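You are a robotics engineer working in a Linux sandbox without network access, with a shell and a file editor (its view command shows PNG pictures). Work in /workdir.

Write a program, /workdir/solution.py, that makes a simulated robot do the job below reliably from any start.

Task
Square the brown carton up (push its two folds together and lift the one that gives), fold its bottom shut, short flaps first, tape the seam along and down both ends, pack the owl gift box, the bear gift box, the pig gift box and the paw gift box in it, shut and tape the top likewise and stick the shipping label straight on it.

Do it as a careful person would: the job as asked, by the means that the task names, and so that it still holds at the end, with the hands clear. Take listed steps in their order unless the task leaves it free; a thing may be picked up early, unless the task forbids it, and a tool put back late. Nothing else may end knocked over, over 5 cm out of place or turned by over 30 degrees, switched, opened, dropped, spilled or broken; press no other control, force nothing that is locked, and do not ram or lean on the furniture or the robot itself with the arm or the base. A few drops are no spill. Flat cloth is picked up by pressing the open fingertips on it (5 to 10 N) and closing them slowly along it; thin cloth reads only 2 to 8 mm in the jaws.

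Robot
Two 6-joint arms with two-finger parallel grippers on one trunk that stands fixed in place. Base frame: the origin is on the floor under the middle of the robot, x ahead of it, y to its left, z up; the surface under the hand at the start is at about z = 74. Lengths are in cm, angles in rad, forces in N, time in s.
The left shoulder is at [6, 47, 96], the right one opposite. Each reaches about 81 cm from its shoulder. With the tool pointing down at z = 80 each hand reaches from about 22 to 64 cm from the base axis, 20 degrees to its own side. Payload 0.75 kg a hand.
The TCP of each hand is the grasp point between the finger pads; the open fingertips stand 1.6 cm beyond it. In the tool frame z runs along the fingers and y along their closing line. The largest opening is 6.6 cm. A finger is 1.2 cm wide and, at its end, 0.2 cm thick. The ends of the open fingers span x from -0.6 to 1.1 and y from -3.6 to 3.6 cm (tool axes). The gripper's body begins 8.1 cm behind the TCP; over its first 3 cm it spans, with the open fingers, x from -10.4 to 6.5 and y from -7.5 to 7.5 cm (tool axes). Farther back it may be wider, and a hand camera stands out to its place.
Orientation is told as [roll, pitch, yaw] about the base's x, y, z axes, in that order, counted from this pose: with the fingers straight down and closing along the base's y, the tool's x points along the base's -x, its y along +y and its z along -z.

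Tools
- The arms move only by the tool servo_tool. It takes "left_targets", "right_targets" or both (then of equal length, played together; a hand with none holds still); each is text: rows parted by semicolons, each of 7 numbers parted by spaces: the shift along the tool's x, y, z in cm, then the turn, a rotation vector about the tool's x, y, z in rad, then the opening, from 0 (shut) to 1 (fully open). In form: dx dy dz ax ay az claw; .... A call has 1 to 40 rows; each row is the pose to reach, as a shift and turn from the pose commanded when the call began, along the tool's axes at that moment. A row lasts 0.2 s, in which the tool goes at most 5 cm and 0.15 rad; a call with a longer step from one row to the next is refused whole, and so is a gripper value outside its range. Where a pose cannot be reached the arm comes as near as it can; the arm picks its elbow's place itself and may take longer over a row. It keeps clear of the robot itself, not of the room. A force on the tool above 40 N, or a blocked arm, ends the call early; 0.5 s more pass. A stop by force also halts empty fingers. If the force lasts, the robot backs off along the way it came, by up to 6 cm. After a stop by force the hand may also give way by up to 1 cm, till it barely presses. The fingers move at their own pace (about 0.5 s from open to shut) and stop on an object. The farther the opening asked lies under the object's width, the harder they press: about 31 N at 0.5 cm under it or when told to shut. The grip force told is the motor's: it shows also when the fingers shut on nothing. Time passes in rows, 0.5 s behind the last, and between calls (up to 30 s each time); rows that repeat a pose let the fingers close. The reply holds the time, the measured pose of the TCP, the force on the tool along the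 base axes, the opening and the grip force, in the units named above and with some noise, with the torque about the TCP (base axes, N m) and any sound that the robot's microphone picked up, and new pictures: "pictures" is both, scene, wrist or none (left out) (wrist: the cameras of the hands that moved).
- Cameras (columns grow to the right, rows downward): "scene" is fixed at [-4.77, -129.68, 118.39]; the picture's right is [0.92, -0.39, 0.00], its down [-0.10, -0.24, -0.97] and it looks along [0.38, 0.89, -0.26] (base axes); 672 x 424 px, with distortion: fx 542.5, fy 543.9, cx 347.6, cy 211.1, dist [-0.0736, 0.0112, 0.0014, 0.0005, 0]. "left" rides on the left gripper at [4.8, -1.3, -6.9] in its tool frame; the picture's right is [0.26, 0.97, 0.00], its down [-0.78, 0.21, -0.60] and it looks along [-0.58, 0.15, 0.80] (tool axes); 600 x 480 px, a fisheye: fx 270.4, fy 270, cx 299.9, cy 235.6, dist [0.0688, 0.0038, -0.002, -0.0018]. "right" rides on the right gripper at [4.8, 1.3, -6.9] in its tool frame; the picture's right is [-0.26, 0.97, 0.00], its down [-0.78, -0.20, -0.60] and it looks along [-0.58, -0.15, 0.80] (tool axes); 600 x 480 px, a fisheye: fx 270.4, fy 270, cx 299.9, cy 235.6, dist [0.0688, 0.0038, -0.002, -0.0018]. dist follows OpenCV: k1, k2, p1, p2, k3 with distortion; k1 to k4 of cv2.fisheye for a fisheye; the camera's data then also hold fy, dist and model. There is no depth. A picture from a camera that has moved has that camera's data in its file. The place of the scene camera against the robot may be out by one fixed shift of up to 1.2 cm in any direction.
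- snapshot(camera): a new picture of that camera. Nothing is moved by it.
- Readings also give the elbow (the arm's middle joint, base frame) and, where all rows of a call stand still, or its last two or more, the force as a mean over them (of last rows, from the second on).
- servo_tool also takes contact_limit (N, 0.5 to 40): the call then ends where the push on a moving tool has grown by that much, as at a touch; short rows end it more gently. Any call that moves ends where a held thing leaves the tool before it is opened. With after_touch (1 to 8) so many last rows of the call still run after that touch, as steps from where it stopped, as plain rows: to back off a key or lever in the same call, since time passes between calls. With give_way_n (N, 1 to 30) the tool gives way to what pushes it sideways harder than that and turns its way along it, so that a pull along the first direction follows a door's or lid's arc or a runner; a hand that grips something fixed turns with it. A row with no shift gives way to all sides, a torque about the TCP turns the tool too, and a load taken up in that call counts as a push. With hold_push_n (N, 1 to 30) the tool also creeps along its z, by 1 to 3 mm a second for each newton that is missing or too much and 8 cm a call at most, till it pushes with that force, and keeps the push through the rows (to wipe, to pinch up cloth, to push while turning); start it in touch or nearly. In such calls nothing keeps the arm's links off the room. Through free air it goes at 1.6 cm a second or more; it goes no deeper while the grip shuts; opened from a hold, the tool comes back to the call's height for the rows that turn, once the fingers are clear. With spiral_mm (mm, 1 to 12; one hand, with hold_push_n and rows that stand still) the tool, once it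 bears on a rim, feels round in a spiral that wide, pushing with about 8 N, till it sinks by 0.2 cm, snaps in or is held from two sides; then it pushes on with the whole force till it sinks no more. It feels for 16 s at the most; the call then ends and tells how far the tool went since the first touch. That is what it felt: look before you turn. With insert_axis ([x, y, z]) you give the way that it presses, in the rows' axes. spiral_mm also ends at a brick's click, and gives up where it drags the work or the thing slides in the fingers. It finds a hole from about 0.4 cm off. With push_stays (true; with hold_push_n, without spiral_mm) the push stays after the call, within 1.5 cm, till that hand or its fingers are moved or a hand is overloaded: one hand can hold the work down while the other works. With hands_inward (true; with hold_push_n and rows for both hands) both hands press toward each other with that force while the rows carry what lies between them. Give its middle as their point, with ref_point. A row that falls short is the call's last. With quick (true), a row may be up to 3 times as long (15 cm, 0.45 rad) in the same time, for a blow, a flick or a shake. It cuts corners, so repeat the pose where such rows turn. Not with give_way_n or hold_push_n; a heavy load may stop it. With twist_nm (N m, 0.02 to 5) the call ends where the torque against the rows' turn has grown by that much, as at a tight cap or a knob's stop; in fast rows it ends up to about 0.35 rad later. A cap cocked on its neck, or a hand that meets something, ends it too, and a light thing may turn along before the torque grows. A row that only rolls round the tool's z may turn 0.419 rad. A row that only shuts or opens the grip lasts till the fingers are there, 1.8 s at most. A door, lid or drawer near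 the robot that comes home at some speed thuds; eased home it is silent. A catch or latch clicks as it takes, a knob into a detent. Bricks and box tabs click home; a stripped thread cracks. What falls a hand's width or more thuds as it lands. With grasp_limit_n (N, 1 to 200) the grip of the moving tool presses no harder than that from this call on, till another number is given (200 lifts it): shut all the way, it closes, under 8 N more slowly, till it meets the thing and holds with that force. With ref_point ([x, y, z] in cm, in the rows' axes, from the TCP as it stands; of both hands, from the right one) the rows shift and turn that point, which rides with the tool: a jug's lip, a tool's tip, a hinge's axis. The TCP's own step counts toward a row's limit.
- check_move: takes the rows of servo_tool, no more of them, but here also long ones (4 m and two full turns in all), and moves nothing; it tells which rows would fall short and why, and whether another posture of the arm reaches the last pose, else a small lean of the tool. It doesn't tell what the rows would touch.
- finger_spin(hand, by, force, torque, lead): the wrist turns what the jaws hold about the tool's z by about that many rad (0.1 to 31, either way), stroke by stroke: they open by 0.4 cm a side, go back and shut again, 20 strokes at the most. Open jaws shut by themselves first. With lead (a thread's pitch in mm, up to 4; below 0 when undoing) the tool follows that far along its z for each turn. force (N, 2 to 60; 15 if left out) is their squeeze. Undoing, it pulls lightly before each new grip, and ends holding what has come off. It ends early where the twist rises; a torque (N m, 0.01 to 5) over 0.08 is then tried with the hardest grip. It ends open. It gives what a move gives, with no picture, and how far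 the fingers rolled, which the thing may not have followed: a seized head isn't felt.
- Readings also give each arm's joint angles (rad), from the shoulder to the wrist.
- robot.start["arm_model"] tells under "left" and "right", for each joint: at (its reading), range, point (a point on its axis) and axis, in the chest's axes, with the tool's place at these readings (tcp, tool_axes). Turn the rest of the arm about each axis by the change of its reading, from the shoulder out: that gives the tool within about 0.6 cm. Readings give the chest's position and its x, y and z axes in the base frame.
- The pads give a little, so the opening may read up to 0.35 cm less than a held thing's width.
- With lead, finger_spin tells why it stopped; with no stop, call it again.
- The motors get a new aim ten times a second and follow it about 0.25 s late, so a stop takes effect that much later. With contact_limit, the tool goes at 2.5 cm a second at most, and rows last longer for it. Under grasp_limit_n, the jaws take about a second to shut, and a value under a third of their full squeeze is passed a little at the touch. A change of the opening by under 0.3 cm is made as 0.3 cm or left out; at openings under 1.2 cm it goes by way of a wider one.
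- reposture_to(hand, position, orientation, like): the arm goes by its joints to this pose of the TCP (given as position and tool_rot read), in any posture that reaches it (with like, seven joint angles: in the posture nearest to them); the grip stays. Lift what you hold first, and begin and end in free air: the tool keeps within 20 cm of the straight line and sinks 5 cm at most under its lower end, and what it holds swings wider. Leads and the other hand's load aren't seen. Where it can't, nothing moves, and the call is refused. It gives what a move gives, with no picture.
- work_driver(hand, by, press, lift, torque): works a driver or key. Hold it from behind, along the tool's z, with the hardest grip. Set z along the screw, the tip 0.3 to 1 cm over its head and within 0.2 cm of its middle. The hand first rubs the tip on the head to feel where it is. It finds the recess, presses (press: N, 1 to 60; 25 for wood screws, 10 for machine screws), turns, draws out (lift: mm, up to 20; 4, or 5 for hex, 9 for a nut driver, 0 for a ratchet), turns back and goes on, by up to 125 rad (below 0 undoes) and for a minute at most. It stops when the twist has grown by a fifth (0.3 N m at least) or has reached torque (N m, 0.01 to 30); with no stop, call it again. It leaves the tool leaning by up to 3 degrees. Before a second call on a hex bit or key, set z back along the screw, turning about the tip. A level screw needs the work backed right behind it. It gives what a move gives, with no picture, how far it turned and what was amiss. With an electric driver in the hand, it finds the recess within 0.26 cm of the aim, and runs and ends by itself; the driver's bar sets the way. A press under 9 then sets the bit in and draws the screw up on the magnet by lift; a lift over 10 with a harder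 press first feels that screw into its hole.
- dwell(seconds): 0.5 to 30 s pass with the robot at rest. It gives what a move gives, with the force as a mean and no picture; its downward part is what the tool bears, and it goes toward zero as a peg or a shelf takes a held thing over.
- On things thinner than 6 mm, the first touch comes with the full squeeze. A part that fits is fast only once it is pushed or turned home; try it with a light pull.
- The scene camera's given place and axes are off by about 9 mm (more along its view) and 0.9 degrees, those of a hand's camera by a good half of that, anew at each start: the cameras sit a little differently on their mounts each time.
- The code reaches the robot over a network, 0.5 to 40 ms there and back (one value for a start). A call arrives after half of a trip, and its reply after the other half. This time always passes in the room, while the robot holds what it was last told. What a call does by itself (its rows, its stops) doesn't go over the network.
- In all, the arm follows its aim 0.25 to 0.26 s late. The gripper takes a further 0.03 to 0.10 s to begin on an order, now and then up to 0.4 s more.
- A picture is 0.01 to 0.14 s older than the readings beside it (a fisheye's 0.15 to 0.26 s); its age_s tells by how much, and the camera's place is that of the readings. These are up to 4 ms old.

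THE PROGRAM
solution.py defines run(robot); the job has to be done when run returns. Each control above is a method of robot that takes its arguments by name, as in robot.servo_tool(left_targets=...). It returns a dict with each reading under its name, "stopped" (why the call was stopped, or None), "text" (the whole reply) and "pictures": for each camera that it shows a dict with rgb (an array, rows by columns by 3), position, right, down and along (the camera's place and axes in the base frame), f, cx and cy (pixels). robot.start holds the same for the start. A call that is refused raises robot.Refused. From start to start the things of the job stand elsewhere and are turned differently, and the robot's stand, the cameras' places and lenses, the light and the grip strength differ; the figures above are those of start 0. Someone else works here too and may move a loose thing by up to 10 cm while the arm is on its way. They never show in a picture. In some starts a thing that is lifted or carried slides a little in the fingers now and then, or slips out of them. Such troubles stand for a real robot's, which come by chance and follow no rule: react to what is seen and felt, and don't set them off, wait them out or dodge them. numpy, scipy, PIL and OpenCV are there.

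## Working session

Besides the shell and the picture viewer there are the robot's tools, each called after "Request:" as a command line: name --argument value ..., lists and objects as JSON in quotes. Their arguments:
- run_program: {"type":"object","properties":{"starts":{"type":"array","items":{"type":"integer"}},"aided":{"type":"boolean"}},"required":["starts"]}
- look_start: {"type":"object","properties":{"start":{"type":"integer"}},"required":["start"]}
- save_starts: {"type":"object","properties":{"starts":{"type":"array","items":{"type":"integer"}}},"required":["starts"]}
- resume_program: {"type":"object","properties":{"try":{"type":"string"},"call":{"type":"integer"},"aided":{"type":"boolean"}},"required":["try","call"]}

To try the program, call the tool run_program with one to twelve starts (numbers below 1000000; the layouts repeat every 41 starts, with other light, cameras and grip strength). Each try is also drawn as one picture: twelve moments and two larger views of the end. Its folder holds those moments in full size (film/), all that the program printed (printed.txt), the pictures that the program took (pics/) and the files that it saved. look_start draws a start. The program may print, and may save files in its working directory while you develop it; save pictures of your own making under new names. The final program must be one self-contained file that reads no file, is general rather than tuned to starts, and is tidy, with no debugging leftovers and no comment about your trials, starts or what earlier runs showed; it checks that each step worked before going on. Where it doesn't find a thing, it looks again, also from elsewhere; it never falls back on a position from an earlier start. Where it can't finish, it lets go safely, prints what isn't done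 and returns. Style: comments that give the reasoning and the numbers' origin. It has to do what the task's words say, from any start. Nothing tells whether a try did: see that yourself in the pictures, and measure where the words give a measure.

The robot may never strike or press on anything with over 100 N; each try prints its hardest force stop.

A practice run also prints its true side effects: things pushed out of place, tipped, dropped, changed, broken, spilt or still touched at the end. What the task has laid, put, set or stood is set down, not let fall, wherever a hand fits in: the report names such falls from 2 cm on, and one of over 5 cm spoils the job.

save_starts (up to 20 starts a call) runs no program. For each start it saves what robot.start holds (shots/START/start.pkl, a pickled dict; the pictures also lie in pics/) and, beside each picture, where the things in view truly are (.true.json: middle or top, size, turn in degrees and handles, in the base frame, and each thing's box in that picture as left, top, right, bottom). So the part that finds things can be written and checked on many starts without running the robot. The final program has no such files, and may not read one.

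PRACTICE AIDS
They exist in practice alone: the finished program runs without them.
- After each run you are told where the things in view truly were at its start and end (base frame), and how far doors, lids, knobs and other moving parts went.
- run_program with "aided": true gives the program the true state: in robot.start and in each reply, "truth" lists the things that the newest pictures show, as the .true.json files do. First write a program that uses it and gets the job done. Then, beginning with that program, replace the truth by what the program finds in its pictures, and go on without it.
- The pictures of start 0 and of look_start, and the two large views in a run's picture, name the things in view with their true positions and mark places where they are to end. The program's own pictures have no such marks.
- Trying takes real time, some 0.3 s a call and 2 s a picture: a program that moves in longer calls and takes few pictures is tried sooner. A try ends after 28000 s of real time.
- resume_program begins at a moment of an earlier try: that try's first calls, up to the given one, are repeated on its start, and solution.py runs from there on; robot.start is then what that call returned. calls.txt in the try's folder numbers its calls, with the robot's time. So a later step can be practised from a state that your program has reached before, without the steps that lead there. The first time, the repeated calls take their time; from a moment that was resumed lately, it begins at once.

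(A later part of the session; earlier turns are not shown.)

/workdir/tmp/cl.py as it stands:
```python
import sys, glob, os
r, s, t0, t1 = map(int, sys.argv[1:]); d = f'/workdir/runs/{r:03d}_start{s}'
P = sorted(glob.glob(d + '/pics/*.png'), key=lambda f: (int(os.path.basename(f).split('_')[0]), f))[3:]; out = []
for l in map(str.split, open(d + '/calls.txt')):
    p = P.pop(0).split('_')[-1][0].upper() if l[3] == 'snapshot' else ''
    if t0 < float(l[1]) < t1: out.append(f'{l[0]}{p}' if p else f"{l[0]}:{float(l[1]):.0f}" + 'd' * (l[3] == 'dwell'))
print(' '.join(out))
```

Request:
run_program --starts '[237,238,239,240,241,242,243,244]'

```text
start 237: the program ran to its end; ended at 1467 s after 670 calls; force stops 0; side effects: none; picture: runs/146_start237/film.png
truly, at the start (base frame, cm): brown carton middle [44.0, -13.2, 74.2], turned -105.0 degrees; owl gift box middle [29.4, 28.1, 76.1], turned -77.0 degrees; brown carton inside top [39.7, -12.0, 82.3], turned -105.0 degrees; bear gift box middle [34.5, 17.8, 75.6], turned -171.0 degrees; pig gift box middle [44.9, 10.6, 75.7], turned -3.0 degrees; paw gift box middle [35.1, 5.8, 75.4], turned -30.0 degrees; shipping label middle [53.0, 15.4, 81.5], turned -94.0 degrees; brown carton back bottom flap middle [31.0, -26.2, 75.1], turned to 0.0 degrees (shut 90.0, open 0.0); brown carton back wall middle [39.8, -28.6, 75.1], turned to 178.0 degrees (shut 90.0, open 0.0); brown carton front bottom flap middle [35.2, -10.8, 74.2], turned to 0.0 degrees (shut 90.0, open 0.0); brown carton left bottom flap middle [36.3, -8.0, 74.8], turned to 0.0 degrees (shut 90.0, open 0.0); brown carton left wall middle [44.8, -10.3, 74.8], turned to 2.0 degrees (shut 90.0, open 0.0); brown carton right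 bottom flap middle [30.6, -29.2, 74.5], turned to -0.0 degrees (shut 90.0, open 0.0); brown carton right wall middle [39.0, -31.6, 74.5], turned to 2.0 degrees (shut 90.0, open 0.0); label feeder middle [55.6, 15.2, 77.7], turned -94.0 degrees; brown carton back top flap middle [48.6, -31.0, 75.1], turned to 0.0 degrees (shut 90.0, open 0.0)
truly, at the end (base frame, cm): brown carton middle [31.5, -16.1, 79.2], turned 143.0 degrees; shipping label middle [38.5, -6.7, 84.5], turned -128.0 degrees; little owl middle [31.5, 51.0, 75.9], turned -90.0 degrees; brown carton front top flap middle [34.0, -12.9, 84.3], turned to 90.6 degrees (shut 90.0, open 0.0); brown carton left top flap middle [42.1, -13.9, 83.5], turned to 96.5 degrees (shut 90.0, open 0.0); picket fence middle [39.5, 52.5, 75.9], turned -90.0 degrees; picket fence middle [47.0, 51.0, 75.9], turned -90.0 degrees; red tape gun middle [45.7, -53.8, 76.9], turned 4.0 degrees; brown carton left wall middle [45.3, -16.3, 79.2], turned to 89.1 degrees (shut 90.0, open 0.0); brown carton back top flap middle [38.8, -6.2, 84.3], turned to 90.7 degrees (shut 90.0, open 0.0); brown carton right top flap middle [30.7, -5.2, 83.3], turned to 98.3 degrees (shut 90.0, open 0.0)
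truly, parts that move: brown carton back bottom flap turns from 90 (shut) to 0 (open) degrees: 0 at the start, -35.5 to 90.5 on the way, 90.2 at the end; brown carton back wall turns from 90 (shut) to 0 (open) degrees: 178 at the start, 45 to 178 on the way, 90.9 at the end; brown carton front bottom flap turns from 90 (shut) to 0 (open) degrees: 0 at the start, -43.5 to 90.5 on the way, 90.1 at the end; brown carton left bottom flap turns from 90 (shut) to 0 (open) degrees: 0 at the start, 0 to 151.7 on the way, 89.8 at the end; brown carton left wall turns from 90 (shut) to 0 (open) degrees: 2 at the start, 2 to 135 on the way, 89.1 at the end; brown carton right bottom flap turns from 90 (shut) to 0 (open) degrees: -0 at the start, -0 to 152.6 on the way, 89.9 at the end; brown carton right wall turns from 90 (shut) to 0 (open) degrees: 2 at the start, 2 to 135 on the way, 89.1 at the end; brown carton back top flap turns from 90 (shut) to 0 (open) degrees: 0 at the start, -75.5 to 90.7 on the way, 90.7 at the end
Could not tape the top: stopped in row 6 (right hand): the held thing left the tool; the commanded pose is now the measured one
Done.

start 238: the program ran to its end; ended at 2019 s after 898 calls; force stops 0; side effects: none; picture: runs/146_start238/film.png
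truly, at the start (base frame, cm): brown carton middle [44.2, -8.0, 74.2], turned -87.0 degrees; owl gift box middle [47.0, 10.3, 76.1], turned -109.0 degrees; brown carton inside top [39.8, -8.2, 82.3], turned -87.0 degrees; bear gift box middle [46.0, 27.2, 75.6], turned -94.0 degrees; pig gift box middle [33.8, 32.4, 75.7], turned -167.0 degrees; paw gift box middle [35.0, 10.5, 75.4], turned -122.0 degrees; shipping label middle [56.9, 24.3, 81.5], turned -97.0 degrees; brown carton left bottom flap middle [35.4, -5.4, 74.8], turned to 0.0 degrees (shut 90.0, open 0.0); brown carton front bottom flap middle [35.1, -8.4, 74.2], turned to 0.0 degrees (shut 90.0, open 0.0); brown carton left wall middle [44.1, -5.0, 74.8], turned to 2.0 degrees (shut 90.0, open 0.0); brown carton back bottom flap middle [35.9, -24.4, 75.1], turned to 0.0 degrees (shut 90.0, open 0.0); brown carton back wall middle [45.0, -24.0, 75.1], turned to 178.0 degrees (shut 90.0, open 0.0); brown carton right bottom flap middle [36.4, -27.4, 74.5], turned to -0.0 degrees (shut 90.0, open 0.0); brown carton left top flap middle [52.8, -4.6, 74.8], turned to 0.0 degrees (shut 90.0, open 0.0); brown carton front top flap middle [53.4, -7.6, 74.2], turned to 0.0 degrees (shut 90.0, open 0.0); brown carton back top flap middle [54.1, -23.5, 75.1], turned to 0.0 degrees (shut 90.0, open 0.0)
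truly, at the end (base frame, cm): brown carton middle [32.6, -20.4, 79.2], turned 136.0 degrees; shipping label middle [40.8, -12.3, 84.5], turned -134.0 degrees; brown carton front top flap middle [35.4, -17.5, 84.3], turned to 90.4 degrees (shut 90.0, open 0.0); brown carton left top flap middle [43.1, -19.3, 83.4], turned to 96.6 degrees (shut 90.0, open 0.0); brown carton left wall middle [46.1, -22.0, 79.2], turned to 87.8 degrees (shut 90.0, open 0.0); little owl middle [36.5, 56.0, 75.9], turned -90.0 degrees; brown carton back top flap middle [40.7, -11.1, 84.3], turned to 90.5 degrees (shut 90.0, open 0.0); brown carton right top flap middle [33.0, -9.2, 83.3], turned to 98.2 degrees (shut 90.0, open 0.0); picket fence middle [44.5, 57.5, 75.9], turned -90.0 degrees; picket fence middle [52.0, 56.0, 75.9], turned -90.0 degrees; brown carton right wall middle [30.0, -6.5, 79.2], turned to 87.8 degrees (shut 90.0, open 0.0); label feeder middle [59.5, 24.0, 77.7], turned -97.0 degrees; red tape gun middle [59.1, -47.6, 76.9], turned -12.0 degrees
truly, parts that move: brown carton left bottom flap turns from 90 (shut) to 0 (open) degrees: 0 at the start, -0.4 to 148.9 on the way, 89.7 at the end; brown carton front bottom flap turns from 90 (shut) to 0 (open) degrees: 0 at the start, -28.7 to 90.4 on the way, 90 at the end; brown carton left wall turns from 90 (shut) to 0 (open) degrees: 2 at the start, 2 to 135 on the way, 87.8 at the end; brown carton back bottom flap turns from 90 (shut) to 0 (open) degrees: 0 at the start, -45.6 to 90.4 on the way, 90.1 at the end; brown carton back wall turns from 90 (shut) to 0 (open) degrees: 178 at the start, 45 to 178 on the way, 92.2 at the end; brown carton right bottom flap turns from 90 (shut) to 0 (open) degrees: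 -0 at the start, -18.5 to 152.4 on the way, 89.7 at the end; brown carton left top flap turns from 90 (shut) to 0 (open) degrees: 0 at the start, -46.5 to 158.5 on the way, 96.6 at the end; brown carton front top flap turns from 90 (shut) to 0 (open) degrees: 0 at the start, -77.2 to 90.5 on the way, 90.4 at the end
Could not find the things and lay the work out: the left hand has no room to look round
Could not fold the short bottom flaps: the carton is not found
Could not fold the short bottom flaps: there is no room for the hands at the carton
Could not fold the short bottom flaps: a flap is jammed
Done.

start 239: the program ran to its end; ended at 279 s after 155 calls; force stops 0; side effects: pk paw is still touched; picture: runs/146_start239/film.png
truly, at the start (base frame, cm): brown carton middle [41.6, -28.7, 74.2], turned -105.0 degrees; owl gift box middle [40.0, 6.5, 76.1], turned -14.0 degrees; brown carton inside top [37.2, -27.6, 82.3], turned -105.0 degrees; bear gift box middle [27.9, 12.7, 75.6], turned -168.0 degrees; pig gift box middle [34.7, -6.2, 75.7], turned -81.0 degrees; paw gift box middle [25.6, -9.5, 75.4], turned -159.0 degrees; shipping label middle [53.8, -4.6, 81.5], turned -117.0 degrees; brown carton back wall middle [37.5, -44.2, 75.1], turned to 178.0 degrees (shut 90.0, open 0.0); brown carton back top flap middle [46.3, -46.5, 75.1], turned to 0.0 degrees (shut 90.0, open 0.0); label feeder middle [56.1, -5.8, 77.7], turned -117.0 degrees; brown carton back bottom flap middle [28.6, -41.8, 75.1], turned to 0.0 degrees (shut 90.0, open 0.0); brown carton left bottom flap middle [33.9, -23.6, 74.8], turned to 0.0 degrees (shut 90.0, open 0.0); brown carton front top flap middle [50.4, -31.1, 74.2], turned to 0.0 degrees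 (shut 90.0, open 0.0); brown carton left wall middle [42.3, -25.8, 74.8], turned to 2.0 degrees (shut 90.0, open 0.0); brown carton front bottom flap middle [32.7, -26.4, 74.2], turned to 0.0 degrees (shut 90.0, open 0.0); brown carton left top flap middle [50.8, -28.0, 74.8], turned to 0.0 degrees (shut 90.0, open 0.0)
truly, at the end (base frame, cm): brown carton middle [41.6, -28.7, 74.2], turned -105.0 degrees; owl gift box middle [52.3, 10.6, 76.1], turned -99.0 degrees; brown carton inside top [37.2, -27.6, 82.3], turned -105.0 degrees; bear gift box middle [26.1, 24.4, 75.6], turned -139.0 degrees; pig gift box middle [44.6, 24.0, 75.7], turned -160.0 degrees; paw gift box middle [27.4, -7.5, 93.9], turned -160.0 degrees; shipping label middle [53.8, -4.6, 81.5], turned -117.0 degrees; brown carton left bottom flap middle [33.9, -23.6, 74.8], turned to 0.0 degrees (shut 90.0, open 0.0); brown carton front bottom flap middle [32.7, -26.4, 74.2], turned to 0.0 degrees (shut 90.0, open 0.0); brown carton left wall middle [42.3, -25.8, 74.8], turned to 2.0 degrees (shut 90.0, open 0.0); brown carton back bottom flap middle [28.6, -41.8, 75.1], turned to 0.0 degrees (shut 90.0, open 0.0); label feeder middle [56.1, -5.8, 77.7], turned -117.0 degrees; brown carton back wall middle [37.5, -44.2, 75.1], turned to 178.0 degrees (shut 90.0, open 0.0); brown carton back top flap middle [46.3, -46.5, 75.1], turned to 0.0 degrees (shut 90.0, open 0.0); brown carton left top flap middle [50.8, -28.0, 74.8], turned to 0.0 degrees (shut 90.0, open 0.0); brown carton front top flap middle [50.4, -31.1, 74.2], turned to 0.0 degrees (shut 90.0, open 0.0)
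truly, parts that move: brown carton back wall turns from 90 (shut) to 0 (open) degrees: 178 at the start, 178 to 178 on the way, 178 at the end; brown carton back top flap turns from 90 (shut) to 0 (open) degrees: 0 at the start, 0 to 0 on the way, 0 at the end; brown carton back bottom flap turns from 90 (shut) to 0 (open) degrees: 0 at the start, 0 to 0 on the way, 0 at the end; brown carton left bottom flap turns from 90 (shut) to 0 (open) degrees: 0 at the start, 0 to 0 on the way, 0 at the end; brown carton front top flap turns from 90 (shut) to 0 (open) degrees: 0 at the start, 0 to 0 on the way, 0 at the end; brown carton left wall turns from 90 (shut) to 0 (open) degrees: 2 at the start, 2 to 2 on the way, 2 at the end; brown carton front bottom flap turns from 90 (shut) to 0 (open) degrees: 0 at the start, 0 to 0 on the way, 0 at the end; brown carton left top flap turns from 90 (shut) to 0 (open) degrees: 0 at the start, 0 to 0 on the way, 0 at the end
Could not make room: the bear box is not under the hand
Could not make room: a pose is out of the left arm's reach
Not done: make room; square the carton up; stand it up; fold the short bottom flaps; fold the long bottom flaps; tape the bottom; turn it over; open its top; pack the owl gift box; pack the pig gift box; pack the paw gift box; pack the bear gift box; fold the short top flaps; fold the long top flaps; tape the top; take the label; lay the label on; press the label down; put the gun back

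start 240: the program ran to its end; ended at 1462 s after 664 calls; force stops 0; side effects: none; picture: runs/146_start240/film.png
truly, at the start (base frame, cm): brown carton middle [40.6, -16.8, 74.2], turned -107.0 degrees; owl gift box middle [45.9, 8.1, 76.1], turned -102.0 degrees; brown carton inside top [36.3, -15.5, 82.3], turned -107.0 degrees; bear gift box middle [34.1, 23.6, 75.6], turned -51.0 degrees; pig gift box middle [51.1, 23.3, 75.7], turned -128.0 degrees; paw gift box middle [33.7, 9.6, 75.4], turned -150.0 degrees; shipping label middle [58.4, 5.1, 81.5], turned -71.0 degrees; brown carton left bottom flap middle [33.1, -11.3, 74.8], turned to 0.0 degrees (shut 90.0, open 0.0); brown carton front bottom flap middle [31.8, -14.1, 74.2], turned to 0.0 degrees (shut 90.0, open 0.0); brown carton left wall middle [41.5, -13.9, 74.8], turned to 2.0 degrees (shut 90.0, open 0.0); brown carton back bottom flap middle [27.1, -29.4, 75.1], turned to 0.0 degrees (shut 90.0, open 0.0); brown carton back wall middle [35.9, -32.1, 75.1], turned to 178.0 degrees (shut 90.0, open 0.0); brown carton left top flap middle [49.8, -16.5, 74.8], turned to 0.0 degrees (shut 90.0, open 0.0); brown carton front top flap middle [49.3, -19.5, 74.2], turned to 0.0 degrees (shut 90.0, open 0.0); brown carton right bottom flap middle [26.6, -32.4, 74.5], turned to -0.0 degrees (shut 90.0, open 0.0); brown carton right wall middle [35.0, -35.0, 74.5], turned to 2.0 degrees (shut 90.0, open 0.0)
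truly, at the end (base frame, cm): brown carton middle [31.2, -16.0, 79.2], turned 143.0 degrees; shipping label middle [38.3, -6.9, 84.5], turned -129.0 degrees; little owl middle [31.5, 51.0, 75.9], turned -90.0 degrees; brown carton front top flap middle [33.6, -12.8, 84.3], turned to 90.4 degrees (shut 90.0, open 0.0); brown carton left top flap middle [42.0, -13.8, 83.6], turned to 95.1 degrees (shut 90.0, open 0.0); picket fence middle [39.5, 52.5, 75.9], turned -90.0 degrees; picket fence middle [47.0, 51.0, 75.9], turned -90.0 degrees; brown carton left wall middle [45.2, -16.3, 79.2], turned to 91.7 degrees (shut 90.0, open 0.0); red tape gun middle [49.5, -49.2, 76.9], turned -21.0 degrees; brown carton back top flap middle [38.9, -6.5, 84.3], turned to 90.4 degrees (shut 90.0, open 0.0); brown carton right top flap middle [30.4, -5.5, 83.5], turned to 96.0 degrees (shut 90.0, open 0.0)
truly, parts that move: brown carton left bottom flap turns from 90 (shut) to 0 (open) degrees: 0 at the start, 0 to 150.7 on the way, 89.8 at the end; brown carton front bottom flap turns from 90 (shut) to 0 (open) degrees: 0 at the start, -38.8 to 90.4 on the way, 90.1 at the end; brown carton left wall turns from 90 (shut) to 0 (open) degrees: 2 at the start, 2 to 135 on the way, 91.7 at the end; brown carton back bottom flap turns from 90 (shut) to 0 (open) degrees: 0 at the start, -35.5 to 90.4 on the way, 90.1 at the end; brown carton back wall turns from 90 (shut) to 0 (open) degrees: 178 at the start, 45 to 178 on the way, 88.3 at the end; brown carton left top flap turns from 90 (shut) to 0 (open) degrees: 0 at the start, -41.7 to 156 on the way, 95.1 at the end; brown carton front top flap turns from 90 (shut) to 0 (open) degrees: 0 at the start, -77.2 to 90.5 on the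 way, 90.4 at the end; brown carton right bottom flap turns from 90 (shut) to 0 (open) degrees: -0 at the start, -0 to 152.6 on the way, 89.8 at the end
Done.

start 241: the program ran to its end; ended at 816 s after 436 calls; force stops 7, the hardest at 48 N; side effects: none; picture: runs/146_start241/film.png
truly, at the start (base frame, cm): owl gift box middle [41.9, 21.1, 76.1], turned -122.0 degrees; brown carton inside top [41.4, -19.9, 82.3], turned -81.0 degrees; bear gift box middle [29.7, 4.5, 75.6], turned 104.0 degrees; pig gift box middle [38.3, 2.5, 75.7], turned -168.0 degrees; paw gift box middle [29.8, 22.0, 75.4], turned 48.0 degrees; shipping label middle [51.8, 2.4, 81.5], turned -98.0 degrees; brown carton back bottom flap middle [39.2, -36.4, 75.1], turned to 0.0 degrees (shut 90.0, open 0.0); brown carton front bottom flap middle [36.7, -20.6, 74.2], turned to 0.0 degrees (shut 90.0, open 0.0); brown carton left bottom flap middle [36.7, -17.6, 74.8], turned to 0.0 degrees (shut 90.0, open 0.0); brown carton back wall middle [48.2, -35.0, 75.1], turned to 178.0 degrees (shut 90.0, open 0.0); brown carton left wall middle [45.3, -16.3, 74.8], turned to 2.0 degrees (shut 90.0, open 0.0); brown carton right bottom flap middle [40.1, -39.4, 74.5], turned to -0.0 degrees (shut 90.0, open 0.0); brown carton back top flap middle [57.3, -33.6, 75.1], turned to 0.0 degrees (shut 90.0, open 0.0); brown carton front top flap middle [54.8, -17.8, 74.2], turned to 0.0 degrees (shut 90.0, open 0.0); brown carton left top flap middle [53.9, -14.9, 74.8], turned to 0.0 degrees (shut 90.0, open 0.0); red tape gun middle [45.2, -57.7, 76.9], turned 35.0 degrees
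truly, at the end (base frame, cm): brown carton middle [33.6, -10.9, 74.2], turned -102.0 degrees; owl gift box middle [51.9, 29.9, 76.1], turned -120.0 degrees; brown carton inside top [29.2, -9.9, 82.3], turned -102.0 degrees; bear gift box middle [52.1, 16.3, 75.6], turned 60.0 degrees; pig gift box middle [39.9, 31.9, 75.7], turned -169.0 degrees; paw gift box middle [60.3, 41.9, 75.4], turned 80.0 degrees; shipping label middle [52.0, 2.8, 81.5], turned -99.0 degrees; little owl middle [31.5, 46.0, 75.9], turned -90.0 degrees; brown carton right wall middle [29.5, -29.4, 74.5], turned to 2.0 degrees (shut 90.0, open 0.0); picket fence middle [39.5, 47.5, 75.9], turned -90.0 degrees; brown carton back wall middle [30.1, -26.5, 75.1], turned to 178.0 degrees (shut 90.0, open 0.0); brown carton right top flap middle [38.0, -31.3, 74.5], turned to -0.0 degrees (shut 90.0, open 0.0); brown carton back top flap middle [39.0, -28.5, 75.1], turned to 0.0 degrees (shut 90.0, open 0.0); brown carton right bottom flap middle [20.9, -27.5, 74.5], turned to -0.0 degrees (shut 90.0, open 0.0); brown carton back bottom flap middle [21.2, -24.5, 75.1], turned to 0.0 degrees (shut 90.0, open 0.0); picket fence middle [47.0, 46.0, 75.9], turned -90.0 degrees
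truly, parts that move: brown carton back bottom flap turns from 90 (shut) to 0 (open) degrees: 0 at the start, 0 to 0 on the way, 0 at the end; brown carton front bottom flap turns from 90 (shut) to 0 (open) degrees: 0 at the start, 0 to 0.1 on the way, 0.1 at the end; brown carton left bottom flap turns from 90 (shut) to 0 (open) degrees: 0 at the start, 0 to 0 on the way, 0 at the end; brown carton back wall turns from 90 (shut) to 0 (open) degrees: 178 at the start, 178 to 178 on the way, 178 at the end; brown carton left wall turns from 90 (shut) to 0 (open) degrees: 2 at the start, 2 to 2.1 on the way, 2 at the end; brown carton right bottom flap turns from 90 (shut) to 0 (open) degrees: -0 at the start, -0 to -0 on the way, -0 at the end; brown carton back top flap turns from 90 (shut) to 0 (open) degrees: 0 at the start, 0 to 0 on the way, 0 at the end; brown carton front top flap turns from 90 (shut) to 0 (open) degrees: 0 at the start, 0 to 0.2 on the way, 0.1 at the end
Could not square the carton up: stopped in row 7 (right hand): the force on the tool passed its limit at 48 N (the readings are from after the stop); the commanded pose is now the measured one
Could not square the carton up: stopped in row 8 (right hand): the force on the tool passed its limit at 46 N (the readings are from after the stop); the commanded pose is now the measured one
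Could not square the carton up: stopped in row 10 (right hand): the force on the tool passed its limit at 42 N (the readings are from after the stop); the commanded pose is now the measured one
Could not square the carton up: stopped in row 8 (right hand): the force on the tool passed its limit at 45 N (the readings are from after the stop); the commanded pose is now the measured one
Could not square the carton up: stopped in row 11 (right hand): the force on the tool passed its limit at 42 N (the readings are from after the stop); the commanded pose is now the measured one
Could not square the carton up: there is no room for the hands at the carton
Could not square the carton up: stopped in row 6 (right hand): the force on the tool passed its limit at 48 N (the readings are from after the stop); the commanded pose is now the measured one
Could not square the carton up: stopped in row 7 (right hand): the force on the tool passed its limit at 45 N (the readings are from after the stop); the commanded pose is now the measured one
Not done: square the carton up; stand it up; fold the short bottom flaps; fold the long bottom flaps; tape the bottom; turn it over; open its top; pack the owl gift box; pack the pig gift box; pack the paw gift box; pack the bear gift box; fold the short top flaps; fold the long top flaps; tape the top; take the label; lay the label on; press the label down; put the gun back

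start 242: the program ran to its end; ended at 1771 s after 812 calls; force stops 0; side effects: none; picture: runs/146_start242/film.png
truly, at the start (base frame, cm): brown carton middle [38.5, -17.7, 74.2], turned -84.0 degrees; owl gift box middle [45.7, 26.0, 76.1], turned -130.0 degrees; brown carton inside top [34.1, -18.2, 82.3], turned -84.0 degrees; bear gift box middle [34.2, 30.9, 75.6], turned -140.0 degrees; pig gift box middle [35.4, 21.4, 75.7], turned -120.0 degrees; paw gift box middle [35.8, 7.7, 75.4], turned 68.0 degrees; shipping label middle [44.2, 5.4, 81.5], turned -89.0 degrees; brown carton left wall middle [38.2, -14.7, 74.8], turned to 2.0 degrees (shut 90.0, open 0.0); brown carton left bottom flap middle [29.5, -15.7, 74.8], turned to 0.0 degrees (shut 90.0, open 0.0); brown carton front bottom flap middle [29.4, -18.7, 74.2], turned to 0.0 degrees (shut 90.0, open 0.0); brown carton back wall middle [40.3, -33.6, 75.1], turned to 178.0 degrees (shut 90.0, open 0.0); brown carton left top flap middle [46.9, -13.8, 74.8], turned to 0.0 degrees (shut 90.0, open 0.0); label feeder middle [46.8, 5.4, 77.7], turned -89.0 degrees; brown carton front top flap middle [47.6, -16.7, 74.2], turned to 0.0 degrees (shut 90.0, open 0.0); brown carton back bottom flap middle [31.2, -34.6, 75.1], turned to 0.0 degrees (shut 90.0, open 0.0); brown carton right wall middle [40.6, -36.6, 74.5], turned to 2.0 degrees (shut 90.0, open 0.0)
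truly, at the end (base frame, cm): brown carton middle [32.2, -17.3, 79.2], turned 142.0 degrees; shipping label middle [34.9, -13.4, 84.5], turned -131.0 degrees; brown carton front top flap middle [34.7, -14.1, 84.3], turned to 90.4 degrees (shut 90.0, open 0.0); little owl middle [31.5, 51.0, 75.9], turned -90.0 degrees; brown carton left top flap middle [42.6, -15.1, 83.6], turned to 94.7 degrees (shut 90.0, open 0.0); picket fence middle [39.5, 52.5, 75.9], turned -90.0 degrees; picket fence middle [47.0, 51.0, 75.9], turned -90.0 degrees; brown carton left wall middle [45.9, -17.5, 79.2], turned to 88.2 degrees (shut 90.0, open 0.0); brown carton back top flap middle [39.3, -7.3, 84.3], turned to 90.3 degrees (shut 90.0, open 0.0); brown carton right top flap middle [31.4, -6.2, 83.8], turned to 92.3 degrees (shut 90.0, open 0.0); red tape gun middle [46.9, -59.6, 76.9], turned 4.0 degrees; brown carton right wall middle [28.1, -3.9, 79.2], turned to 88.2 degrees (shut 90.0, open 0.0); cottage roof middle [51.0, 65.5, 78.3], turned -90.0 degrees
truly, parts that move: brown carton left wall turns from 90 (shut) to 0 (open) degrees: 2 at the start, 2 to 135 on the way, 88.2 at the end; brown carton left bottom flap turns from 90 (shut) to 0 (open) degrees: 0 at the start, 0 to 150.2 on the way, 89.7 at the end; brown carton front bottom flap turns from 90 (shut) to 0 (open) degrees: 0 at the start, -47.7 to 90.4 on the way, 90.1 at the end; brown carton back wall turns from 90 (shut) to 0 (open) degrees: 178 at the start, 45 to 178 on the way, 91.8 at the end; brown carton left top flap turns from 90 (shut) to 0 (open) degrees: 0 at the start, -41.9 to 155.3 on the way, 94.7 at the end; brown carton front top flap turns from 90 (shut) to 0 (open) degrees: 0 at the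 start, -77.4 to 90.5 on the way, 90.4 at the end; brown carton back bottom flap turns from 90 (shut) to 0 (open) degrees: 0 at the start, -32 to 90.4 on the way, 90.1 at the end; brown carton right wall turns from 90 (shut) to 0 (open) degrees: 2 at the start, 2 to 135 on the way, 88.2 at the end
Could not make room: the owl box is not under the hand
Could not make room: stopped in row 1 (right hand): the held thing left the tool; the commanded pose is now the measured one
Could not tape the top: stopped in row 5 (right hand): the held thing left the tool; the commanded pose is now the measured one
Done.

start 243: the program ran to its end; ended at 1539 s after 711 calls; force stops 0; side effects: none; picture: runs/146_start243/film.png
truly, at the start (base frame, cm): brown carton middle [43.9, -25.3, 74.2], turned -66.0 degrees; owl gift box middle [35.9, 6.4, 76.1], turned 92.0 degrees; brown carton inside top [39.8, -27.1, 82.3], turned -66.0 degrees; bear gift box middle [37.4, 18.9, 75.6], turned -31.0 degrees; pig gift box middle [45.7, -6.9, 75.7], turned 44.0 degrees; paw gift box middle [43.7, 5.3, 75.4], turned 110.0 degrees; shipping label middle [60.1, 3.2, 81.5], turned -108.0 degrees; brown carton back bottom flap middle [42.2, -43.6, 75.1], turned to 0.0 degrees (shut 90.0, open 0.0); brown carton back wall middle [50.5, -39.8, 75.1], turned to 178.0 degrees (shut 90.0, open 0.0); brown carton right bottom flap middle [43.8, -46.2, 74.5], turned to -0.0 degrees (shut 90.0, open 0.0); brown carton front bottom flap middle [35.6, -29.1, 74.2], turned to 0.0 degrees (shut 90.0, open 0.0); brown carton left bottom flap middle [34.7, -26.2, 74.8], turned to 0.0 degrees (shut 90.0, open 0.0); brown carton left wall middle [42.6, -22.5, 74.8], turned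 to 2.0 degrees (shut 90.0, open 0.0); brown carton back top flap middle [58.8, -36.1, 75.1], turned to 0.0 degrees (shut 90.0, open 0.0); brown carton right top flap middle [59.7, -39.0, 74.5], turned to -0.0 degrees (shut 90.0, open 0.0); brown carton front top flap middle [52.2, -21.5, 74.2], turned to 0.0 degrees (shut 90.0, open 0.0)
truly, at the end (base frame, cm): brown carton middle [31.5, -16.0, 79.2], turned 144.0 degrees; shipping label middle [38.3, -6.6, 84.5], turned -126.0 degrees; little owl middle [36.5, 41.0, 75.9], turned -90.0 degrees; brown carton front top flap middle [33.9, -12.7, 84.3], turned to 90.6 degrees (shut 90.0, open 0.0); picket fence middle [44.5, 42.5, 75.9], turned -90.0 degrees; brown carton left top flap middle [42.0, -13.5, 83.4], turned to 96.9 degrees (shut 90.0, open 0.0); picket fence middle [52.0, 41.0, 75.9], turned -90.0 degrees; brown carton left wall middle [45.3, -15.8, 79.2], turned to 89.5 degrees (shut 90.0, open 0.0); brown carton back top flap middle [38.6, -5.9, 84.3], turned to 90.8 degrees (shut 90.0, open 0.0); brown carton right top flap middle [30.4, -5.1, 83.3], turned to 98.8 degrees (shut 90.0, open 0.0); cottage roof middle [56.0, 55.5, 78.3], turned -90.0 degrees; red tape gun middle [52.1, -60.3, 76.9], turned 25.0 degrees
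truly, parts that move: brown carton back bottom flap turns from 90 (shut) to 0 (open) degrees: 0 at the start, -34.5 to 90.4 on the way, 90 at the end; brown carton back wall turns from 90 (shut) to 0 (open) degrees: 178 at the start, 45 to 178 on the way, 90.5 at the end; brown carton right bottom flap turns from 90 (shut) to 0 (open) degrees: -0 at the start, -0 to 149.5 on the way, 89.8 at the end; brown carton front bottom flap turns from 90 (shut) to 0 (open) degrees: 0 at the start, -45.9 to 90.4 on the way, 90 at the end; brown carton left bottom flap turns from 90 (shut) to 0 (open) degrees: 0 at the start, 0 to 150 on the way, 89.7 at the end; brown carton left wall turns from 90 (shut) to 0 (open) degrees: 2 at the start, 2 to 135 on the way, 89.5 at the end; brown carton back top flap turns from 90 (shut) to 0 (open) degrees: 0 at the start, -79.6 to 90.8 on the way, 90.8 at the end; brown carton right top flap turns from 90 (shut) to 0 (open) degrees: -0 at the start, -40.8 to 158.4 on the way, 98.8 at the end
Could not square the carton up: the carton does not open
Done.

start 244: the program ran to its end; ended at 802 s after 323 calls; force stops 6, the hardest at 50 N; side effects: pk carton right bottom is still touched; picture: runs/146_start244/film.png
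truly, at the start (base frame, cm): brown carton middle [42.9, -5.1, 74.2], turned -94.0 degrees; owl gift box middle [40.4, 34.2, 76.1], turned -168.0 degrees; brown carton inside top [38.5, -4.8, 82.3], turned -94.0 degrees; bear gift box middle [26.9, 42.2, 75.6], turned 137.0 degrees; pig gift box middle [35.4, 16.5, 75.7], turned 41.0 degrees; paw gift box middle [24.4, 5.3, 75.4], turned 46.0 degrees; shipping label middle [50.6, 19.5, 81.5], turned -85.0 degrees; brown carton left bottom flap middle [34.4, -1.5, 74.8], turned to 0.0 degrees (shut 90.0, open 0.0); brown carton front bottom flap middle [33.8, -4.5, 74.2], turned to 0.0 degrees (shut 90.0, open 0.0); brown carton left wall middle [43.1, -2.1, 74.8], turned to 2.0 degrees (shut 90.0, open 0.0); brown carton back bottom flap middle [32.7, -20.5, 75.1], turned to 0.0 degrees (shut 90.0, open 0.0); brown carton back wall middle [41.9, -21.1, 75.1], turned to 178.0 degrees (shut 90.0, open 0.0); brown carton left top flap middle [51.9, -2.7, 74.8], turned to 0.0 degrees (shut 90.0, open 0.0); brown carton front top flap middle [52.1, -5.8, 74.2], turned to 0.0 degrees (shut 90.0, open 0.0); brown carton right bottom flap middle [32.9, -23.5, 74.5], turned to -0.0 degrees (shut 90.0, open 0.0); label feeder middle [53.2, 19.7, 77.7], turned -85.0 degrees
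truly, at the end (base frame, cm): brown carton middle [32.8, 3.1, 74.2], turned -107.0 degrees; owl gift box middle [40.4, 34.2, 76.1], turned -168.0 degrees; bear gift box middle [26.9, 42.2, 75.6], turned 137.0 degrees; pig gift box middle [54.4, 36.0, 75.7], turned 50.0 degrees; paw gift box middle [62.2, 41.8, 75.4], turned 90.0 degrees; shipping label middle [50.6, 19.5, 81.5], turned -85.0 degrees; brown carton left bottom flap middle [27.9, 16.8, 82.3], turned to 0.0 degrees (shut 90.0, open 0.0); red tape gun middle [41.2, -38.6, 76.9], turned -8.0 degrees; brown carton left wall middle [36.3, 14.2, 82.3], turned to 93.8 degrees (shut 90.0, open 0.0); brown carton back bottom flap middle [24.4, 6.8, 90.5], turned to 0.0 degrees (shut 90.0, open 0.0); brown carton back wall middle [33.1, 4.1, 90.5], turned to 86.2 degrees (shut 90.0, open 0.0); brown carton right top flap middle [38.0, -9.7, 82.3], turned to -0.0 degrees (shut 90.0, open 0.0); brown carton left top flap middle [44.1, 10.6, 82.4], turned to 16.9 degrees (shut 90.0, open 0.0); brown carton right wall middle [29.7, -7.1, 82.4], turned to 93.8 degrees (shut 90.0, open 0.0); brown carton back top flap middle [41.8, 1.4, 91.3], turned to -11.6 degrees (shut 90.0, open 0.0); label feeder middle [53.2, 19.8, 77.7], turned -85.0 degrees
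truly, parts that move: brown carton left bottom flap turns from 90 (shut) to 0 (open) degrees: 0 at the start, 0 to 0 on the way, 0 at the end; brown carton front bottom flap turns from 90 (shut) to 0 (open) degrees: 0 at the start, 0 to 1.1 on the way, -0 at the end; brown carton left wall turns from 90 (shut) to 0 (open) degrees: 2 at the start, 2 to 135 on the way, 93.8 at the end; brown carton back bottom flap turns from 90 (shut) to 0 (open) degrees: 0 at the start, 0 to 0 on the way, 0 at the end; brown carton back wall turns from 90 (shut) to 0 (open) degrees: 178 at the start, 45 to 178 on the way, 86.2 at the end; brown carton left top flap turns from 90 (shut) to 0 (open) degrees: 0 at the start, 0 to 16.9 on the way, 16.9 at the end; brown carton front top flap turns from 90 (shut) to 0 (open) degrees: 0 at the start, 0 to 0.1 on the way, 0.1 at the end; brown carton right bottom flap turns from 90 (shut) to 0 (open) degrees: -0 at the start, -0 to 1.5 on the way, 1.5 at the end
Could not square the carton up: stopped in row 4 (left hand): the force on the tool passed its limit at 40 N (the readings are from after the stop); the commanded pose is now the measured one
Could not square the carton up: stopped in row 3 (left hand): the force on the tool passed its limit at 44 N (the readings are from after the stop); the commanded pose is now the measured one
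Could not square the carton up: stopped in row 4 (left hand): the force on the tool passed its limit at 45 N (the readings are from after the stop); the commanded pose is now the measured one
Could not square the carton up: stopped in row 4 (left hand): the force on the tool passed its limit at 42 N (the readings are from after the stop); the commanded pose is now the measured one
Could not square the carton up: stopped in row 4 (left hand): the force on the tool passed its limit at 40 N (the readings are from after the stop); the commanded pose is now the measured one
Could not square the carton up: stopped in row 4 (left hand): the force on the tool passed its limit at 50 N (the readings are from after the stop); the commanded pose is now the measured one
Could not square the carton up: there is no room for the hands at the carton
Could not stand it up: a pose is out of the right arm's reach
Could not stand it up: a pose is out of the right arm's reach
Could not stand it up: a pose is out of the right arm's reach
Could not stand it up: a pose is out of the right arm's reach
Could not stand it up: a pose is out of the right arm's reach
Could not stand it up: a pose is out of the right arm's reach
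Could not stand it up: a pose is out of the right arm's reach
Could not stand it up: a pose is out of the right arm's reach
Not done: stand it up; fold the short bottom flaps; fold the long bottom flaps; tape the bottom; turn it over; open its top; pack the owl gift box; pack the pig gift box; pack the paw gift box; pack the bear gift box; fold the short top flaps; fold the long top flaps; tape the top; take the label; lay the label on; press the label down; put the gun back
```

```bash
cd /workdir; grep "passed its limit" runs/1{06,08,16,21,28,33}_start*/printed.txt | sed 's/the force on the tool passed its limit//; s/(the readings.*//; s/runs.//; s/.printed.txt//' ; echo; python3 tmp/cl.py 146 241 255 480; echo; python3 tmp/cl.py 146 244 190 520; echo; python3 tmp/cl.py 146 239 240 300; sed -n 200,270p p/40_rig.py
```

```text
106_start68:Could not fold the short bottom flaps: stopped in row 26 (right hand):  at 44 N 
108_start111:Could not fold the short bottom flaps: stopped in row 22 (right hand):  at 42 N 
116_start139:Could not fold the long bottom flaps: stopped in row 30 (right hand):  at 40 N 
133_start224:Could not make room: stopped in row 8 (left hand):  at 40 N 

139:256 140:260 141:262 142:263d 143R 144S 145:280 146:280d 147R 148S 149:283 150:284 151:290 152:291 153:292d 154R 155S 156:304 157:305d 158R 159S 160:308 161:308 162:315 163:317 164:318d 165R 166S 167:325 168:329 169:330d 170L 171R 172S 173:333 174:334 175:336 176:337 177:339 178:341d 179:344 180:348 181:351 182:353 183:354d 184R 185S 186:359 187:363 188:364d 189L 190R 191S 192:367 193:368 194:370 195:371 196:373 197:375d 198:378 199:382 200:386 201:387 202:388d 203R 204S 205:393 206:397 207:398d 208L 209R 210S 211:401 212:402 213:404 214:405 215:408 216:410d 217:413 218:416 219:420 220:421 221:422d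 222R 223S 224:427 225:431 226:432d 227L 228R 229S 230:435 231:436 232:439 233:440 234:442 235:444d 236:447 237:450 238:454 239:455 240:456d 241R 242S 243:461 244:465 245:466d 246L 247R 248S 249:469 250:470 251:473 252:474 253:476 254:478d

102:194 103:194d 104L 105:197 106:198 107:200 108:203 109:205 110:206d 111R 112S 113:227 114:231 115:232d 116L 117R 118S 119:235 120:236 121:239 122:239 123:246 124:250 125:251 126:252d 127R 128S 129:271 130:274 131:276d 132L 133R 134S 135:278 136:279 137:282 138:283 139:290 140:293 141:294 142:295d 143R 144S 145:306 146:315 147:316d 148L 149R 150S 151:318 152:320 153:321 154:323 155:325 156:327 157:328 158:330d 159:334 160:337 161:345 162:347 163:348d 164R 165S 166:358 167:366 168:367d 169L 170R 171S 172:369 173:371 174:373 175:375 176:376 177:378 178:381 179:382 180:384d 181:387 182:391 183:399 184:400 185:401d 186R 187S 188:414 189:422 190:423d 191L 192R 193S 194:425 195:427 196:429 197:431 198:432 199:434 200:436 201:438d 202:441 203:444 204:452 205:454 206:455d 207R 208S 209:468 210:476 211:477d 212L 213R 214S 215:480 216:481 217:483 218:485 219:487 220:489 221:490 222:492d 223:495 224:499 225:507 226:509 227:510d 228R 229S

132:240 133:241d 134L 135:245 136:248 137:250 138:252 139:253d 140L 141:256 142:257 143:258 144:261 145:262d 146L 147S 148:264 149:265d 150L 151:268 152:271 153:273 154:276d 155:279
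        ends, span = posture(side, np.array([hand.aim, goal]))
        expect(joint_room(ends[1], span[1]) > -0.3, f'a pose is out of the {side} arm\'s reach')
        least_joint_room = min(*joint_room(ends, span), 3) - 0.5
        blocks, beside = self.scene.blocks(), self.hands[OTHER[side]].bulk()
        end_bulk = arm_bulk(side, ends, claw, load)

        def gaps(bulk):
            return np.concatenate([self.scene.gaps(bulk, blocks, bare=-1), gap_to_itself(bulk, load)[..., None] + 2,
                                   gap_between(bulk, beside)[..., None] - 1], -1)

        def spare_at(joints):
            bulk, needed = arm_bulk(side, joints, claw, load), 3.0
            for end in end_bulk:
                gone = norm(bulk[..., :3] - end[:, :3]).max(-1, keepdims=True)
                needed = np.minimum(needed, gaps(end) + 0.15 * gone - 0.7)
            outward = apply(rz(-MIRROR[side] * joints[..., 0]) @ at(*-SHOULDER[side]) @ links(side, joints)[2], [0 * Z])
            return np.minimum(gaps(bulk) - needed, outward[..., 0] - 6).min(-1)

        def spare(routes, samples):
            return spare_at(np.linspace(routes[:, :-1], routes[:, 1:], samples)).min((0, 2))

        def low_route():
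            """The even way, with each pose raised or lowered to be low, free and near the one before."""
            heights = np.arange(-40, 25, 2)
            joints, span = posture(side, at(z=heights) @ tip_at(side, np.linspace(*ends, 36))[1:-1, None])
            lack = np.maximum(least_joint_room - joint_room(joints, span), -spare_at(joints))
            routes, sums = ends[None, :1], 0
            for stage, costs in zip([*joints, ends[1:]], [*heights + 60 * np.maximum(lack + 1, 0) ** 2, 0]):
                totals = sums + norm(stage[:, None] - routes[:, -1]) ** 2 / 6
                routes, sums = np.hstack([routes[totals.argmin(1)], stage[:, None]]), totals.min(1) + costs
            return routes[0]

        # A load is carried low, so that it doesn't fall far if it slips.
        if hand.load.weight and spare((route := low_route())[None], 4)[0] > -1.2:
            return route
        if spare(ends[None], 60)[0] >= 0:
            return ends
        nearest, most = None, -np.inf
        for spread in np.linspace(0.5, 2, 10):
            shares = np.sort(np.clip(self.random.uniform(-0.4, 1.4, (30, 2, 6)), 0, 1), 1)
            vias = ends[0] + shares * (ends[1] - ends[0])
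            vias += spread * self.random.normal((0, -14, -6, 0, 0, 0), (6, 12, 14, 8, 12, 8), vias.shape)
            routes = np.insert(np.clip(vias, JOINT_LOW + 6, JOINT_HIGH - 6), [0, 2], ends, axis=1)
            lengths = norm(np.diff(routes, axis=1) * (2, 2, 1.5, 1, 1, 0.7)).sum(1)
            rough = spare(routes, 8)
            for i in np.argsort(lengths - 1000 * np.minimum(rough, 0))[:3]:
                fine = spare(routes[[i]], 40)[0]
                if fine >= 0:
                    return routes[i]
                if fine > most:
                    nearest, most = routes[i], fine
        expect(most > -1.5, f'the {side} hand finds no free way')
        return nearest

    def back_off(self, side):
        """Out of whatever a hand was doing: back along its fingers, and up."""
        hand = self.hands[side]
        if hand.now[2, 3] < TABLE + 28:
            back = hand.now @ at(z=-5)
            self.move({side: [hand.now, back, at(z=8) @ back]}, 5)

    def rests(self, side):
        return near(self.hands[side].aim, REST[side], 3, 10)

    def rest(self, *sides):
        for side in sides:
            if not self.rests(side):
                self.travel(side, REST[side], 1.0)
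```

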